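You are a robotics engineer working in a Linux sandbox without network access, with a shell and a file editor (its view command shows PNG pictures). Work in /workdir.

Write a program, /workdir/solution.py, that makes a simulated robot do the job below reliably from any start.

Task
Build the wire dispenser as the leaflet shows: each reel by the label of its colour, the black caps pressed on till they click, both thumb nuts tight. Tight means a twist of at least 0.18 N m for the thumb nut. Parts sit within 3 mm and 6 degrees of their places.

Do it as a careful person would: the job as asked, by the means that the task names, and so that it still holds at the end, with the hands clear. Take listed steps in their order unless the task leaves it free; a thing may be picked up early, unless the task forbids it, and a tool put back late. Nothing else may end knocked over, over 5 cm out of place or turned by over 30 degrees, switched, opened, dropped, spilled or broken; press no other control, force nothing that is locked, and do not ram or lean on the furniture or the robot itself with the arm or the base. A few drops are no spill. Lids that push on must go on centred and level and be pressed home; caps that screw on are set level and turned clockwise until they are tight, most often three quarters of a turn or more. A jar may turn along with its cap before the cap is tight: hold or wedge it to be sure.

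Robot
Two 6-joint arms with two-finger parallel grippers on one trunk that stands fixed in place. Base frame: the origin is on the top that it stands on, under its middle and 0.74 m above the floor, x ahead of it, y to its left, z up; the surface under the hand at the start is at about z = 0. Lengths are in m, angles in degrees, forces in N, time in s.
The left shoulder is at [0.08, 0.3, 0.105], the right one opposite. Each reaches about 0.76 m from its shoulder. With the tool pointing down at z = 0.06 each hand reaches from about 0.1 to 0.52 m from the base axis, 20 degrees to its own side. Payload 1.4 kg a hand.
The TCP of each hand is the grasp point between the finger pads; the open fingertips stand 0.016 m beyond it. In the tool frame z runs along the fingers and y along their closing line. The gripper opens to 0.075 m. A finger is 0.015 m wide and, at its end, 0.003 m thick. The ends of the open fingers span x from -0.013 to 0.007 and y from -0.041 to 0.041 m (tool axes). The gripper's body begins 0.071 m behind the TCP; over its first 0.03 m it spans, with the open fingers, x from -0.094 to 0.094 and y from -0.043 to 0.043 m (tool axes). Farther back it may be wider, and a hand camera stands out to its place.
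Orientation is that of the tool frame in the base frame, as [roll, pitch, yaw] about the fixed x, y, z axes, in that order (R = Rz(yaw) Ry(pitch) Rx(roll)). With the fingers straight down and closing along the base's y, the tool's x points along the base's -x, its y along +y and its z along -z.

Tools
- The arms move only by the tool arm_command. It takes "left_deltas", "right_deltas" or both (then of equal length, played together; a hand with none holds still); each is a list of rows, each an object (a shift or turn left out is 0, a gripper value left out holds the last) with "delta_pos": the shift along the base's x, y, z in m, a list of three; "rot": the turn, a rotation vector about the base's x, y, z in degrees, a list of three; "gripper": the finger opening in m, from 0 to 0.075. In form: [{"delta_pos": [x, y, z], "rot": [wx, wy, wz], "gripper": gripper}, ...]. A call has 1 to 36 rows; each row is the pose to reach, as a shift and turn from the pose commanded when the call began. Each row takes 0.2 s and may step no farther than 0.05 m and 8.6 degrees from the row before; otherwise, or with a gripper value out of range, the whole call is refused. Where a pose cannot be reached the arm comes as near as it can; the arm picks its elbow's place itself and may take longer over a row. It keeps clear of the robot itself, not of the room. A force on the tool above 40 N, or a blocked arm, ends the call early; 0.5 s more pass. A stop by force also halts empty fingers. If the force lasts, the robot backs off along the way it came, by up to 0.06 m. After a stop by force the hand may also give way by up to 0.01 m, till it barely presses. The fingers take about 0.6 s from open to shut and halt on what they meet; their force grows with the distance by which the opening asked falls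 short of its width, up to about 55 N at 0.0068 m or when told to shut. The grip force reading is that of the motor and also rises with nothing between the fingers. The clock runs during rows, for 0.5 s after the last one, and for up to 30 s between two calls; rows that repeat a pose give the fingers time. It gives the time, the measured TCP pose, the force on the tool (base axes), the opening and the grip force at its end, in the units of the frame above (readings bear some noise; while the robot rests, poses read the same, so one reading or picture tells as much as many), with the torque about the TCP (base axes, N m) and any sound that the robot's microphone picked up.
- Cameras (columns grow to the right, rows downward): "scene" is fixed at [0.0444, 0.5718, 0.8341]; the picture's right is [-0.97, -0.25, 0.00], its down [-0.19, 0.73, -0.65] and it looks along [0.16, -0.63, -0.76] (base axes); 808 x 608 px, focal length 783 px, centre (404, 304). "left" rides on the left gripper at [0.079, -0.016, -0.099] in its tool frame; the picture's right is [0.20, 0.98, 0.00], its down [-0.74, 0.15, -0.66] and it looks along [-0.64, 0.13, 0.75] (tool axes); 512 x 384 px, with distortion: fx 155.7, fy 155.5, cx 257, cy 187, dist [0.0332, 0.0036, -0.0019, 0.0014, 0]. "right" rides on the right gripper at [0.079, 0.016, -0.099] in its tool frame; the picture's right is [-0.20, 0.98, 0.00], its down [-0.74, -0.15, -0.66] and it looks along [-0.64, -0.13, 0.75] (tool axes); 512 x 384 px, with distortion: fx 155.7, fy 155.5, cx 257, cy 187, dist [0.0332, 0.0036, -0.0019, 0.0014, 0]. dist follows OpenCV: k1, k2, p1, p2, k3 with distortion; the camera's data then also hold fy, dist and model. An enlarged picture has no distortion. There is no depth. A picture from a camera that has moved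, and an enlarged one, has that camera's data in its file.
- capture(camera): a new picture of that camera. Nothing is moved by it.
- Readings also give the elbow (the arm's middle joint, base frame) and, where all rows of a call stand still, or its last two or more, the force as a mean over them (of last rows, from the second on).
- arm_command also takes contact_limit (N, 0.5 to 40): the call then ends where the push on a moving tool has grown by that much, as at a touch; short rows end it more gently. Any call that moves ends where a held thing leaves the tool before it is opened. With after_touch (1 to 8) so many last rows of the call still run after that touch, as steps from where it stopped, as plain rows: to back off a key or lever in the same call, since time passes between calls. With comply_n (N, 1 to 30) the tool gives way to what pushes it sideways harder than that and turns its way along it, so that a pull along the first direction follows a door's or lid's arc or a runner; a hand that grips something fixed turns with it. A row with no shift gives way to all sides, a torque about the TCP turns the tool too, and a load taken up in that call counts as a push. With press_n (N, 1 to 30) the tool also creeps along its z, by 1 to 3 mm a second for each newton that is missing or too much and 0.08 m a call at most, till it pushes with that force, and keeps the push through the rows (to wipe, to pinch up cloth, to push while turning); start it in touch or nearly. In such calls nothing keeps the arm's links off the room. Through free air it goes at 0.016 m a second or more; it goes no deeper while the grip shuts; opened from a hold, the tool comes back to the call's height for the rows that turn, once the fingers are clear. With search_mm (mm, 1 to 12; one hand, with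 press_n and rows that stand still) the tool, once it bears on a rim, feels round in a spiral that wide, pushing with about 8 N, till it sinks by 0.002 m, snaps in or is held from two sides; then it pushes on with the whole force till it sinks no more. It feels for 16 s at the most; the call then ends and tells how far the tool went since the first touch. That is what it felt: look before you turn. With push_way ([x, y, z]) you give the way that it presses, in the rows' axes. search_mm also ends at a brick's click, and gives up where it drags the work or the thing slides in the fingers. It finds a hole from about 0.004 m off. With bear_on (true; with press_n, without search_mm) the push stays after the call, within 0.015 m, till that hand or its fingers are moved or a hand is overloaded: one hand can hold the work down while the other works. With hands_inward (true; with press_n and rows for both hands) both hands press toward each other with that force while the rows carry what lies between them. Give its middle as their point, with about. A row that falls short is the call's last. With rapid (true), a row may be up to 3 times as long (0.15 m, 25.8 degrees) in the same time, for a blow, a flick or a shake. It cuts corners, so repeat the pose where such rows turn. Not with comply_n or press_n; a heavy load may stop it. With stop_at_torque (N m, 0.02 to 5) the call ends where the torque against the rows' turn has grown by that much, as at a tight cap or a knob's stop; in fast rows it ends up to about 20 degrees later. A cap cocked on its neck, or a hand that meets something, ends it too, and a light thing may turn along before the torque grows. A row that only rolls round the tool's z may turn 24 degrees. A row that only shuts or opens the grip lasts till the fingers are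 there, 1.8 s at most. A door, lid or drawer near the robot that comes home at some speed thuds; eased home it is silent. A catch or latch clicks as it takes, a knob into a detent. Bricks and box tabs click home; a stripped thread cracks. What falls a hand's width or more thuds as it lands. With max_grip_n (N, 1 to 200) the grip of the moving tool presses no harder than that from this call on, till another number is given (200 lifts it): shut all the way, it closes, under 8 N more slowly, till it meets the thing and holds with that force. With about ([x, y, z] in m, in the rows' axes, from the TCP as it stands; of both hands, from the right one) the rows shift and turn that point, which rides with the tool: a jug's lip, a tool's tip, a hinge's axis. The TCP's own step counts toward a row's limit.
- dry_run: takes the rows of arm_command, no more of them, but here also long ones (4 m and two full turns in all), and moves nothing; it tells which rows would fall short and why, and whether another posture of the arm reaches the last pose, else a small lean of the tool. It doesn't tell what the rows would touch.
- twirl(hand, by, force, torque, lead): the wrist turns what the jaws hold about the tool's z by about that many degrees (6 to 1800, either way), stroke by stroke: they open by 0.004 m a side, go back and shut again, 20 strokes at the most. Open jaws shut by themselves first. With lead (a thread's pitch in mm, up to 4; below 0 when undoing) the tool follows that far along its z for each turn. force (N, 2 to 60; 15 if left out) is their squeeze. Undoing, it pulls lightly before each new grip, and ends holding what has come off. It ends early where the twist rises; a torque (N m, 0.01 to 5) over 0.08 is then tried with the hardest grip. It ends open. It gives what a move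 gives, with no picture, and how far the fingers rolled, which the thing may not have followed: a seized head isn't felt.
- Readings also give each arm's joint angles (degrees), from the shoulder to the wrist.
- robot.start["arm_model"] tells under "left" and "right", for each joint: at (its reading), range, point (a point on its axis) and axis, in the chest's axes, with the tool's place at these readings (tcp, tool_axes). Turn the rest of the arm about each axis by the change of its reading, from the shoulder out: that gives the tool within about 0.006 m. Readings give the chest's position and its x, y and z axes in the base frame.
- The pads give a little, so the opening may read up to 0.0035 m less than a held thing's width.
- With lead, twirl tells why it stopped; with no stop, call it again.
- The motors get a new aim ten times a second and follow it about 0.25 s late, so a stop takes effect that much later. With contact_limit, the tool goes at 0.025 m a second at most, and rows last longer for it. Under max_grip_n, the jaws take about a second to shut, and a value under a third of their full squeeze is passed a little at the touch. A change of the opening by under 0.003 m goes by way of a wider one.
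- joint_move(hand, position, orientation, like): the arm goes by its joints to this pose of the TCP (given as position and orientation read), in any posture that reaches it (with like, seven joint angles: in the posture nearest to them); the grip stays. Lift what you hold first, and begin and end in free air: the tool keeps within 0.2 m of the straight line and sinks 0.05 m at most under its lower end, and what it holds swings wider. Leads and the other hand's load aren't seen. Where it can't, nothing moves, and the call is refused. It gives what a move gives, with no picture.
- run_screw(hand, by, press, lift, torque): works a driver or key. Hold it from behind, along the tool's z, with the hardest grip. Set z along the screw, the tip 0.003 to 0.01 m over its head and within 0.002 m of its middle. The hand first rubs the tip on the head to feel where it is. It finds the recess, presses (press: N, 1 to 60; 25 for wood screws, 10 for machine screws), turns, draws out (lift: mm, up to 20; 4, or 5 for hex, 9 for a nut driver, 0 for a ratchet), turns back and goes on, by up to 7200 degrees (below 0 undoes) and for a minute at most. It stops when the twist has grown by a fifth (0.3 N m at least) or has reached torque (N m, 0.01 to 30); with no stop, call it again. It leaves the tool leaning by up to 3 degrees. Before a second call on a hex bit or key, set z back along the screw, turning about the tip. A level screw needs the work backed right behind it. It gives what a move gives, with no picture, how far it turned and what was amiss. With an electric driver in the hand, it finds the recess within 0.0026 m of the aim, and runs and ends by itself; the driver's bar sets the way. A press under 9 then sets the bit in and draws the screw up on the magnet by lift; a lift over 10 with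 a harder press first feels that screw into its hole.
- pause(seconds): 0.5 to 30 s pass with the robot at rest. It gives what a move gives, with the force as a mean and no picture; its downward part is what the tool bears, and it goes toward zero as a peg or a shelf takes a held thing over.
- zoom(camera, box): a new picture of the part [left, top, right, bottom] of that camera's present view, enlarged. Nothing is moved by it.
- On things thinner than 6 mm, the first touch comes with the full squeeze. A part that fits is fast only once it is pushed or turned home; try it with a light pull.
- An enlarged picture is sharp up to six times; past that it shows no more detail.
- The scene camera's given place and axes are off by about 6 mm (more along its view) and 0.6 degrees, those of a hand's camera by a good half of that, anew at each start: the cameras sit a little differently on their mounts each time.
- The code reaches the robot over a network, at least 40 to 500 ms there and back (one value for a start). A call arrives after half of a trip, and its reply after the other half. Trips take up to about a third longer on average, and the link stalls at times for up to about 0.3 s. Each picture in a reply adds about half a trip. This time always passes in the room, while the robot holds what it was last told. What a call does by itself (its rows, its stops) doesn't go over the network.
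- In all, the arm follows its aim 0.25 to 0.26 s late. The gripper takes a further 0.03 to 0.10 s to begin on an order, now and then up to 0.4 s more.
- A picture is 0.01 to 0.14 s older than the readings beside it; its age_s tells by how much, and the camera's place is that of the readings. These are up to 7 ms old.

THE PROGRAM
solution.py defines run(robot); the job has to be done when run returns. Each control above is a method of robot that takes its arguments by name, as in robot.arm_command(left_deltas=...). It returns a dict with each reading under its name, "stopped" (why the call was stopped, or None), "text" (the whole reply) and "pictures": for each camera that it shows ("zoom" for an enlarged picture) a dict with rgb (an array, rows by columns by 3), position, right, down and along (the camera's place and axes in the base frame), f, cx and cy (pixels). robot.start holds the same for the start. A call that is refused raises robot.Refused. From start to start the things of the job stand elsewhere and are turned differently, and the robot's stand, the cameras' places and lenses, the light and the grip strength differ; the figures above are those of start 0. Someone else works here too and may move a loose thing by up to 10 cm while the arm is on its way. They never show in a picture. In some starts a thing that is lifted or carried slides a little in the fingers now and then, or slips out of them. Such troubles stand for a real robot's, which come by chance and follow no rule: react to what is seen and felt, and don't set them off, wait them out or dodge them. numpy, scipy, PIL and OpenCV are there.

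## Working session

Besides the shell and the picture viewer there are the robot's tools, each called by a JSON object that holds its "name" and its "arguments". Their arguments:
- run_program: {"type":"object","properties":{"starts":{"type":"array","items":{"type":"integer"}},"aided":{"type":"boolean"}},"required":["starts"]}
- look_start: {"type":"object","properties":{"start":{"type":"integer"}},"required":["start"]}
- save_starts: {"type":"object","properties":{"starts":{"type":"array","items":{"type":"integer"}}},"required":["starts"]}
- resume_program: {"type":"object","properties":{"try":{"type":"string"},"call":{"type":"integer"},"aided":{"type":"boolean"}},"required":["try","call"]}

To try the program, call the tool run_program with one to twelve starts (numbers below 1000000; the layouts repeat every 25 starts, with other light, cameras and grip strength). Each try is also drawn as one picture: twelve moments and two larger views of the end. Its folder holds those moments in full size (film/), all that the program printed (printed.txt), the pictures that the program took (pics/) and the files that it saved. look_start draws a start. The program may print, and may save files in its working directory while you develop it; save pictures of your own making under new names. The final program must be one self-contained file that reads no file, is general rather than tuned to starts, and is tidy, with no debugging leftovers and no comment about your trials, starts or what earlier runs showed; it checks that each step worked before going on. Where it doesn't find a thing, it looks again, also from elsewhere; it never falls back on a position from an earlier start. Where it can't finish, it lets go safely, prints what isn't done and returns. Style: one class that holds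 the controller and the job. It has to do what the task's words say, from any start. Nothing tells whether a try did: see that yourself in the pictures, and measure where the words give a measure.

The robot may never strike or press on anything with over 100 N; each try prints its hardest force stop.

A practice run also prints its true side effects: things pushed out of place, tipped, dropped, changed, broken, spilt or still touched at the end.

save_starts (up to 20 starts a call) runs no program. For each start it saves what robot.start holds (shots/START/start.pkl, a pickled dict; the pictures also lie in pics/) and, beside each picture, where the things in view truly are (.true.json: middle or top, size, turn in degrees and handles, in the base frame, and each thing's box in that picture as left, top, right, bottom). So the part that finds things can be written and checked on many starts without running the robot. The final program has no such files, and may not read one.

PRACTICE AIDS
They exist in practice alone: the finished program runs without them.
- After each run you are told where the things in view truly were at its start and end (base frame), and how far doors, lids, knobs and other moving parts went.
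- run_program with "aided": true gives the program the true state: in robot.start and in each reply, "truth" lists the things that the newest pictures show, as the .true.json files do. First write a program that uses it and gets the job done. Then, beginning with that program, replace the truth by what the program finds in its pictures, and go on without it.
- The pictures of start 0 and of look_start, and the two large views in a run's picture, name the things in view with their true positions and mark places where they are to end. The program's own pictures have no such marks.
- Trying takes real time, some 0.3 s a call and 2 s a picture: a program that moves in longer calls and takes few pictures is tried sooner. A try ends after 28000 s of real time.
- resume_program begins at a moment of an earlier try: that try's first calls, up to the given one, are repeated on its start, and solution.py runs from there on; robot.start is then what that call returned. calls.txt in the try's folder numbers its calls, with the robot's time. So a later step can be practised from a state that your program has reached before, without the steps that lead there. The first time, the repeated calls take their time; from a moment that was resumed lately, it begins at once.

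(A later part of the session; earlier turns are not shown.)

```bash
cd /workdir && wc -l src/*.py && ls dev runs* 2>/dev/null | head -100; ls
```

```text
  209 src/a_geometry.py
  206 src/b_vision.py
  121 src/c_parts.py
  312 src/d_robot.py
  493 src/e_job.py
 1341 total
dev:
build.py
cal007.pkl
calib.pkl
cam.py
core0.py
draw.py
ed.py
f.sh
fake.py
hook.py
kin.py
layouts.pkl
mkresume.py
mont.py
ortho.py
pic.py
probe1.py
probe2.py
probe3.py
probe4.py
probe5.py
rays.pkl
rays2.pkl
rays3.pkl
replay.py
resume.py
sight007.pkl
t1.py
t10.py
t11.py
t12.py
t13.py
t14.py
t15.py
t16.py
t17.py
t18.py
t2.py
t20.py
t21.py
t22.py
t23.py
t24.py
t25.py
t26.py
t27.py
t28.py
t29.py
t3.py
t30.py
t31.py
t4.py
t5.py
t6.py
t7.py
t8.py
t9.py
vis0.py

runs:
003_start5
004_start13
005_start8
006_start1
006_start21
006_start7
006_start8
007_start1
007_start21
007_start7
007_start8
008_start21
009_start0
009_start21
009_start7
009_start8
010_start0
010_start21
010_start7
010_start8
011_start21
012_start0
012_start21
013_start21
014_start25
014_start26
014_start27
014_start28
014_start29
014_start30
014_start32
014_start33
dev
pics
runs
shots
solution.py
src
src_v1
start0
stats.py
```

```bash
cd /workdir && cat src/a_geometry.py src/b_vision.py
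```

```text
"""Builds the wire dispenser shown on the leaflet.

The scene camera gives a map of the table.  Each arm is calibrated against the dispenser's
base, then fetches parts under its hand camera and lines them up with their pins by sight.
Lengths are in metres, poses are 4 x 4 matrices in the base frame.
"""
import itertools
from types import SimpleNamespace

import cv2
import numpy as np
from scipy.spatial.transform import Rotation

UP = np.array([0.0, 0.0, 1.0])
HANDS = ("right", "left")
JOINTS = [0, 1, 3, 4, 5, 6]                 # the entries of a joint reading that are real joints

# The hand, in tool axes.
FULL_OPENING = 0.075
FINGERTIP = np.array([0.002, 0.0, 0.0155])  # midway between the tip corners that the camera sees
FINGER = [(0.016, -0.0084, 0.0022, 0.003), (0.0, -0.022, 0.004, 0.006),         # z, least x, most x, thickness
          (-0.014, -0.03, 0.006, 0.0115), (-0.028, -0.035, 0.008, 0.018)]
WIND_UP = np.radians([0.3, -1.0, -0.9, 1.6, 1.2, 1.6])      # more than each joint's play; it lifts the tool
JOINT_MARGIN = np.radians([5, 5, 16, 2.5, 8, 6])
LEANS = (-30, -20, -10, 0, 6, 12, 18, 24, 30, 36, 41)
GRIP_FORCE = 30
NUT_GRIP, NUT_TORQUE = 45, 0.35
STROKE = 90                                 # the hand turns a nut from this far left to this far right

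# The dispenser's base.  Its frame lies in the middle of its top face, x towards the spindles.
BASE_TOP = 0.018
BASE_HALF = (0.095, 0.130)
SPINDLES = [(0.048, y) for y in (0.085, 0.0, -0.085)]
PINS = [(-0.041, 0.0), (-0.064, 0.029), (-0.064, -0.029)]
STUDS = [(-0.052, 0.062), (-0.052, -0.062)]
SCREWS = [(x, y) for x in (-0.083, 0.083) for y in (-0.118, 0.118)]
LABEL_X, LABEL_HALF = 0.003, (0.0086, 0.031)
COLLAR_RADIUS, COLLAR_TOP = 0.008, 0.015
SPINDLE_SHOULDER, SPINDLE_TOP, PIN_TOP, STUD_TOP = 0.039, 0.048, 0.015, 0.031


# ---------------------------------------------------------------- geometry and kinematics

def turn(vector):
    return cv2.Rodrigues(np.asarray(vector, float))[0]


def turn_vector(rotation):
    return Rotation.from_matrix(rotation).as_rotvec()


def frame(position=(0, 0, 0), rotation=np.eye(3)):
    pose = np.eye(4)
    pose[:3, :3], pose[:3, 3] = rotation, position
    return pose


def level_frame(position, yaw=0.0):
    return frame(position, turn(UP * np.radians(yaw)))


def yaw_of(pose):
    return np.degrees(np.arctan2(pose[1, 0], pose[0, 0]))


def tilt_of(pose):
    return np.degrees(np.arccos(np.clip(pose[2, 2], -1, 1)))


def angle_between(pose, other):
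    return np.degrees(np.arccos(np.clip((np.sum(pose[:3, :3] * other[:3, :3]) - 1) / 2, -1, 1)))


def place(pose, points):
    return np.asarray(points) @ pose[:3, :3].T + pose[:3, 3]


def nudged(pose, step, pivot):
    """The pose shifted by step[:3] and turned by step[3:] about the pivot."""
    rotation = turn(step[3:])
    return frame(pivot + step[:3] - rotation @ pivot, rotation) @ pose


def raised(pose, height):
    return frame(UP * height) @ pose


def swept(pose, pivot, degrees, count):
    """The poses that lead round the upright through the pivot."""
    return [nudged(pose, np.r_[0, 0, 0, UP * np.radians(degrees * k / count)], pivot) for k in range(1, count + 1)]


def tool_rotation(heading, lean):
    """Fingers down, leaning towards the heading, with the hand camera on the other side."""
    return turn(UP * np.radians(heading)) @ turn([0, -np.radians(lean), 0]) @ np.diag([-1.0, 1, -1])


def forward(arm, angles):
    """The tool pose and each joint's axis and point at these joint angles."""
    motion, axes, points = np.eye(4), [], []
    for axis, point, change in zip(arm.axes, arm.points, angles - arm.home_angles):
        axes.append(motion[:3, :3] @ axis)
        points.append(motion[:3, :3] @ point + motion[:3, 3])
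        rotation = turn(axis * change)
        motion = motion @ frame(point - rotation @ point, rotation)
    return motion @ arm.home_pose, np.array(axes), np.array(points)


def joint_twists(axes, points, pivot):
    return np.vstack([np.cross(axes, pivot - points).T, axes.T])


def inverse(arm, pose, angles=None):
    """Joint angles for a tool pose, whatever the joint limits; None beyond the arm's length."""
    if angles is None:
        angles = arm.home_angles.copy()
        out = pose[:2, 3] - arm.points[0, :2]
        azimuth = np.arctan2(out[1], out[0])
        roll = (np.arctan2(-pose[0, 1], pose[1, 1]) - azimuth + np.pi) % (2 * np.pi) - np.pi
        angles[:] = azimuth * arm.axes[0, 2], 0.4, 1.3, 1.3, np.pi / 2, roll * arm.axes[5, 2]
    weight = np.array([1, 1, 1, 0.2, 0.2, 0.2])
    for _ in range(14):
        now, axes, points = forward(arm, angles)
        spin = cv2.Rodrigues(pose[:3, :3] @ now[:3, :3].T)[0].ravel()
        error = np.r_[pose[:3, 3] - now[:3, 3], spin] * weight
        if np.abs(error).max() < 1e-5:
            return angles
        jacobian = joint_twists(axes, points, now[:3, 3]) * weight[:, None]
        step = np.linalg.solve(jacobian.T @ jacobian + 1e-6 * np.eye(6), jacobian.T @ error)
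        angles = angles + step * min(1.0, 0.5 / np.abs(step).max())
    return None


def within_limits(arm, angles):
    return np.clip(angles, arm.limits[:, 0] + JOINT_MARGIN + arm.offsets, arm.limits[:, 1] - JOINT_MARGIN + arm.offsets)


def reaches(arm, pose):
    """Whether the arm can truly take this pose, with some room left in every joint."""
    angles = inverse(arm, pose)
    return angles is not None and np.allclose(angles, within_limits(arm, angles))


def clearance(arm, pose, opening):
    """How far the hand keeps from the robot's own body at this pose; -inf if it is out of reach."""
    if not reaches(arm, pose):
        return -np.inf
    read, _, joints = forward(arm, inverse(arm, pose) - arm.offsets)
    balls = np.array([(0.08, -0.019 * np.sign(joints[0, 1]), -0.119, 0.022)] + [      # x, y, z and radius
        (x, side * y, z, radius) for side in (-1, 1) for x, y, z, radius in
        ((-0.004, opening / 2 - 0.003, 0.001, 0.018), (0, opening / 2 + 0.017, -0.06, 0.017), (-0.05, 0.033, -0.068, 0.038))])
    balls, radii = place(read, balls[:, :3]), balls[:, 3]
    rods = [(joints[1], joints[2], 0.041), (0 * UP, 0.3 * UP, 0.033)]           # the upper arm and the trunk
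    for foot in joints[0] * np.array([[1, 1, 0], [1, -1, 0]]):
        rods += [(foot, foot + 0.122 * UP, 0.047), (foot + [0, -0.07, 0.045], foot + [0, 0.07, 0.045], 0.039)]
    gaps = []
    for start, end, radius in rods:
        share = np.clip((balls - start) @ (end - start) / np.sum((end - start) ** 2), 0, 1)
        gaps.append(np.linalg.norm(balls - start - np.outer(share, end - start), axis=1) - radius - radii)
    return np.min(gaps)


def azimuth_of(arm, point):
    out = point[:2] - arm.points[0, :2]
    return np.degrees(np.arctan2(out[1], out[0]))


def distance_of(arm, point):
    return np.linalg.norm(point[..., :2] - arm.points[0, :2], axis=-1)


def outwards(arm, pose, length):
    """The pose moved away from the arm's foot."""
    out = np.r_[pose[:2, 3] - arm.points[0, :2], 0]
    return frame(length * out / np.linalg.norm(out)) @ pose


def wrapped(degrees, period=360):
    return (degrees + period / 2) % period - period / 2


def box_corners(pose, half, height):
    return place(pose, [(a * half[0], b * half[1], z) for a in (-1, 1) for b in (-1, 1) for z in (0, height)])


def rows_along(path):
    """The rows of an arm command that lead from the path's first pose through the others."""
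    return [{"delta_pos": (pose[:3, 3] - path[0][:3, 3]).tolist(),
             "rot": np.degrees(turn_vector(pose[:3, :3] @ path[0][:3, :3].T)).tolist()} for pose in path[1:]]


def hand_points(opening):
    """Points on the fingers, the gripper's body, its camera and the wrist, in tool axes."""
    points = [(x, side * (opening / 2 + y), z) for z, least, most, thickness in FINGER
              for x in np.linspace(least, most, 3) for y in (0, thickness) for side in (-1, 1)]
    points += [(x, y, -0.062) for x in (-0.07, -0.03, 0.02) for y in (-0.05, 0, 0.05)]
    points += [(x, y, z) for x, z in ((0.06, -0.078), (0.095, -0.08), (0.12, -0.105)) for y in (-0.035, -0.012, 0.012, 0.035)]
    points += [(x, y, -0.13) for x in (-0.1, -0.044) for y in (-0.04, 0.04)]
    return np.array(points)


def grasp_pose(kind, position, heading, lean):
    """The tool pose that has the part's axis on the finger pads and the tips just above its underside."""
    rotation, (end, least, most, _) = tool_rotation(heading, lean), FINGER[0]
    contact = np.clip(kind.pad_x + 0.0001 * lean, -0.006, -0.0005)
    droop = min(rotation[2, 0] * (x - contact) for x in (least, most))
    return frame(position + UP * (kind.tip_height - droop) - rotation @ [contact, 0, end], rotation)


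# ---------------------------------------------------------------- pictures

def picture_pose(picture):
    axes = np.array([picture["right"], picture["down"], picture["along"]]).T
    return frame(picture["position"], Rotation.from_matrix(axes).as_matrix())


def make_view(picture, pose):
    return SimpleNamespace(rgb=picture["rgb"].astype(np.float32), pose=pose, lens=picture.get("dist"),
                           focal=np.array([picture["f"], picture.get("fy", picture["f"])]),
                           centre=np.array([picture["cx"], picture["cy"]]) - 0.5)


def project(view, points):
    local = (points - view.pose[:3, 3]) @ view.pose[:3, :3]
    flat = np.clip(local[..., :2] / np.maximum(local[..., 2:], 1e-4), -9, 9)
    if view.lens is not None:
        k1, k2, p1, p2 = view.lens[:4]
        x, y = flat[..., 0], flat[..., 1]
        r2 = x * x + y * y
        gain = 1 + k1 * r2 + k2 * r2 * r2
        flat = np.stack([x * gain + 2 * p1 * x * y + p2 * (r2 + 2 * x * x),
                         y * gain + 2 * p2 * x * y + p1 * (r2 + 2 * y * y)], -1)
    return np.clip(flat * view.focal + view.centre, -9999, 9999)


def sample(view, pixels):
    """Colours at a two-dimensional array of pixels; NaN outside the picture."""
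    pixels = pixels.astype(np.float32)
    return cv2.remap(view.rgb, pixels[..., 0], pixels[..., 1], cv2.INTER_LINEAR, borderValue=(np.nan,) * 3)


def ground_grid(centre, half, height, step):
    xs, ys = (centre[k] + np.arange(-half[k], half[k] + step / 2, step) for k in (0, 1))
    return np.stack([*np.meshgrid(xs, ys, indexing="ij"), np.full((len(xs), len(ys)), height)], -1)


def top_view(view, grid):
    return sample(view, project(view, grid))


def table_colour(colours):
    """The commonest colour among those that could be the table's pale wood."""
    colours = colours.reshape(-1, 3)
    red, green, blue = colours.T
    pale = (red > 1.25 * blue) & (green > 0.72 * red) & (green < 1.08 * red) & (red > 60)
    return np.median(colours[pale], 0) if pale.sum() > 200 else None


def shades(colours, table):
    """Logarithms of brightness, redness and blueness, each relative to the table."""
    logs = np.log((np.nan_to_num(colours, nan=0.0) + 4) / (table + 4))
    return np.stack([logs[..., 1], logs[..., 0] - logs[..., 1], logs[..., 2] - logs[..., 1]], -1)


# ---------------------------------------------------------------- fitting outlines to edges

CONTRAST = {"blue": (-1, 0, 1), "green": (-1, 1, 0), "red": (1, -1, 0), "metal": (-0.3, 0, 1)}


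def circle(centre, radius, count):
    angles = np.arange(count) * 2 * np.pi / count
    outward = np.c_[np.cos(angles), np.sin(angles), np.zeros(count)]
    return np.asarray(centre) + radius * outward, outward


def rectangle(centre, half, step):
    points, outward = [], []
    for axis, side in itertools.product((0, 1), (-1, 1)):
        normal, along = np.eye(3)[axis] * side, np.eye(3)[1 - axis]
        reach = half[1 - axis] - 0.002
        for shift in np.linspace(-reach, reach, int(2 * reach / step) + 2):
            points.append(np.asarray(centre) + normal * half[axis] + along * shift)
            outward.append(normal)
    return np.array(points), np.array(outward)


def outline(*curves):
    """Joins curves (points, outward directions, colour weights that fall outwards)."""
    return SimpleNamespace(points=np.vstack([c[0] for c in curves]), outward=np.vstack([c[1] for c in curves]),
                           contrast=np.vstack([np.tile(c[2], (len(c[0]), 1)) for c in curves]).astype(float))


def base_outline(labels):
    curves = [(*rectangle((LABEL_X, y, 0.0003), LABEL_HALF, 0.003), CONTRAST[colour])
              for colour, (_, y) in zip(labels, SPINDLES)]
    curves += [(*circle((x, y, 0.0005), 0.004, 16), CONTRAST["metal"]) for x, y in SCREWS]
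    curves += [(*circle((x, y, COLLAR_TOP), COLLAR_RADIUS, 24), CONTRAST["metal"]) for x, y in STUDS]
    return outline(*curves)


def find_edges(view, shape, pose, reach):
    """For each outline point, the strongest edge within reach along its normal in the picture.

    Returns edge pixels, normals, pixels per metre and which points have an edge at all.
    """
    pixels = project(view, place(pose, shape.points))
    along = project(view, place(pose, shape.points + 1e-4 * np.cross(shape.outward, UP))) - pixels
    normals = along[:, ::-1] * [-1, 1] / (np.linalg.norm(along, axis=1, keepdims=True) + 1e-12)
    scale = ((project(view, place(pose, shape.points + 1e-4 * shape.outward)) - pixels) * normals).sum(1) / 1e-4
    normals, scale = normals * np.sign(scale)[:, None], np.abs(scale) + 1e-6
    span = np.clip(reach * scale, 2, 30)
    count = int(2 * span.max()) + 4
    steps = np.arange(-count, count + 1) * 0.5
    colours = sample(view, pixels[:, None] + steps[None, :, None] * normals[:, None])
    drop = np.nan_to_num(colours[:, :-4] + colours[:, 1:-3] - colours[:, 3:-1] - colours[:, 4:]) / 2
    drop /= np.nan_to_num(colours[:, 2:-2]).mean((1, 2), keepdims=True) + 10
    either_way = ~shape.contrast.any(1, keepdims=True)
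    strength = np.where(either_way, np.linalg.norm(drop, axis=2), (drop * shape.contrast[:, None]).sum(2))
    steps, rows = steps[2:-2], np.arange(len(pixels))
    best = np.where(np.abs(steps) <= span[:, None], strength, -9).argmax(1)
    before, peak, after = (strength[rows, best + k] for k in (-1, 0, 1))
    shift = steps[best] + 0.5 * np.clip(0.5 * (before - after) / np.minimum(before - 2 * peak + after, -1e-6), -0.5, 0.5)
    found = (peak > 0.06) & (peak >= before) & (peak >= after) & np.isfinite(colours[:, count, 0])
    return pixels + shift[:, None] * normals, normals, scale, found


def fit_outline(views, shape, guess, pivot, doubt, reaches_out, start=None, rough=0.0):
    """Fits an outline's pose to the views.

    doubt holds the guess's standard deviations (shifts of the pivot, then turns).  The result
    has the pose, its covariance and which outline points lie on an edge.
    """
    prior, step = np.diag(np.asarray(doubt, float) ** -2), np.zeros(6) if start is None else start.copy()
    for reach in reaches_out:
        edges = [find_edges(view, shape, nudged(guess, step, pivot), reach) for view in views]
        pixel = np.concatenate([1 / edge[2] for edge in edges])
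        found = np.concatenate([edge[3] for edge in edges])
        noise = 0.5 * pixel + 0.00005 + rough

        def misses(at):
            points = place(nudged(guess, at, pivot), shape.points)
            return pixel * np.concatenate([((project(view, points) - edge[0]) * edge[1]).sum(1)
                                           for view, edge in zip(views, edges)])

        miss = misses(step)
        jacobian = np.array([(misses(step + 1e-6 * axis) - miss) / 1e-6 for axis in np.eye(6)]).T
        for _ in range(4):
            weight = found / (1 + (miss / np.maximum(noise, reach / 4)) ** 2) ** 2 / (2 * noise + reach / 4) ** 2
            information = jacobian.T @ (jacobian * weight[:, None]) + prior
            change = -np.linalg.solve(information, jacobian.T @ (weight * miss) + prior @ step)
            step, miss = step + change, miss + jacobian @ change
    on_edge = (found & (np.abs(miss) < 2 * noise)).reshape(len(views), -1).any(0)
    return SimpleNamespace(pose=nudged(guess, step, pivot), on_edge=on_edge, step=step,
                           covariance=np.linalg.inv(information - prior + 1e-3 * prior))


# ---------------------------------------------------------------- finding the dispenser's base

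def label_maps(colours, table):
    _, redness, blueness = np.moveaxis(shades(colours, table), -1, 0)
    return {"blue": np.clip((blueness - 0.6) * 4, 0, 1) * (redness < -0.3),
            "green": np.clip((-redness - 0.4) * 4, 0, 1) * (blueness < 0.45),
            "red": np.clip((redness - 0.5) * 4, 0, 1) * (blueness > 0.1)}


def match_labels(view, table, centre, half, yaws, orders):
    """The best match of the row of three labels: its score, level pose and order of colours."""
    step = 0.002
    grid = ground_grid(centre, np.add(half, 0.13), BASE_TOP, step)
    maps = {name: cv2.dilate(m.astype(np.float32), np.ones((2, 2))) for name, m in label_maps(top_view(view, grid), table).items()}
    best = (-np.inf, None, None)
    for yaw in yaws:
        scores = {}
        for slot, (_, y) in enumerate(SPINDLES):
            corners = [(LABEL_X + a * LABEL_HALF[0], y + b * LABEL_HALF[1], 0) for a, b in ((1, 1), (1, -1), (-1, -1), (-1, 1))]
            mask = np.zeros((131, 131), np.float32)
            cv2.fillPoly(mask, [np.round(place(level_frame((0, 0, 0), yaw), corners)[:, 1::-1] / step + 65).astype(np.int32)], 1)
            mask = (1.7 * mask - 0.7 * cv2.dilate(mask, np.ones((9, 9)))) / mask.sum()
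            for colour in {order[slot] for order in orders}:
                scores[slot, colour] = cv2.matchTemplate(maps[colour], mask, cv2.TM_CCORR)
        for order in orders:
            _, score, _, (column, row) = cv2.minMaxLoc(sum(scores[key] for key in enumerate(order)) / 3)
            if score > best[0]:
                best = (score, level_frame(grid[row + 65, column + 65], yaw), order)
    return best


def find_fingertips(view, opening):
    """The point FINGERTIP in camera axes, from a view in tool axes; None if the tips are unclear."""
    brightness = cv2.GaussianBlur(view.rgb[..., 0], (0, 0), 1.0)
    across = np.array([0, opening / 2 + 0.0022, 0])
    rays = []
    for side in (1, -1):
        tip, shaft = project(view, FINGERTIP + side * across + np.array([[0, 0, 0], [-0.003, side * 0.006, -0.03]]))
        column, row = np.round(shaft).astype(int)
        if not (4 < row < brightness.shape[0] - 4 and 4 < column < brightness.shape[1] - 4):
            return None
        dark = np.median(brightness[row - 4:row + 5, column - 4:column + 5])
        light = np.percentile(brightness[:max(int(tip[1]), 20)], 30)
        mask = cv2.morphologyEx((brightness < (dark + light) / 2).astype(np.uint8), cv2.MORPH_OPEN, np.ones((3, 3)))
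        parts = cv2.connectedComponents(mask)[1]
        pixels = np.argwhere(parts == parts[row, column])[:, ::-1]
        pixels = pixels[np.linalg.norm(pixels - tip, axis=1) < 0.016 * view.focal[0] / 0.14]
        if not mask[row, column] or light < 1.5 * dark or len(pixels) < 50:
            return None
        extent = pixels @ ((tip - shaft) / np.linalg.norm(tip - shaft))
        end = pixels[extent > extent.max() - 3]
        if len(end) > 45:
            return None
        rays.append(np.r_[(end.mean(0) - view.centre) / view.focal, 1])
    depths = np.linalg.lstsq(np.c_[rays[0], -rays[1]], 2 * across @ view.pose[:3, :3], rcond=None)[0]
    middle = (depths[0] * rays[0] + depths[1] * rays[1]) / 2
    return middle if np.linalg.norm(place(view.pose, middle) - FINGERTIP) < 0.015 else None
```

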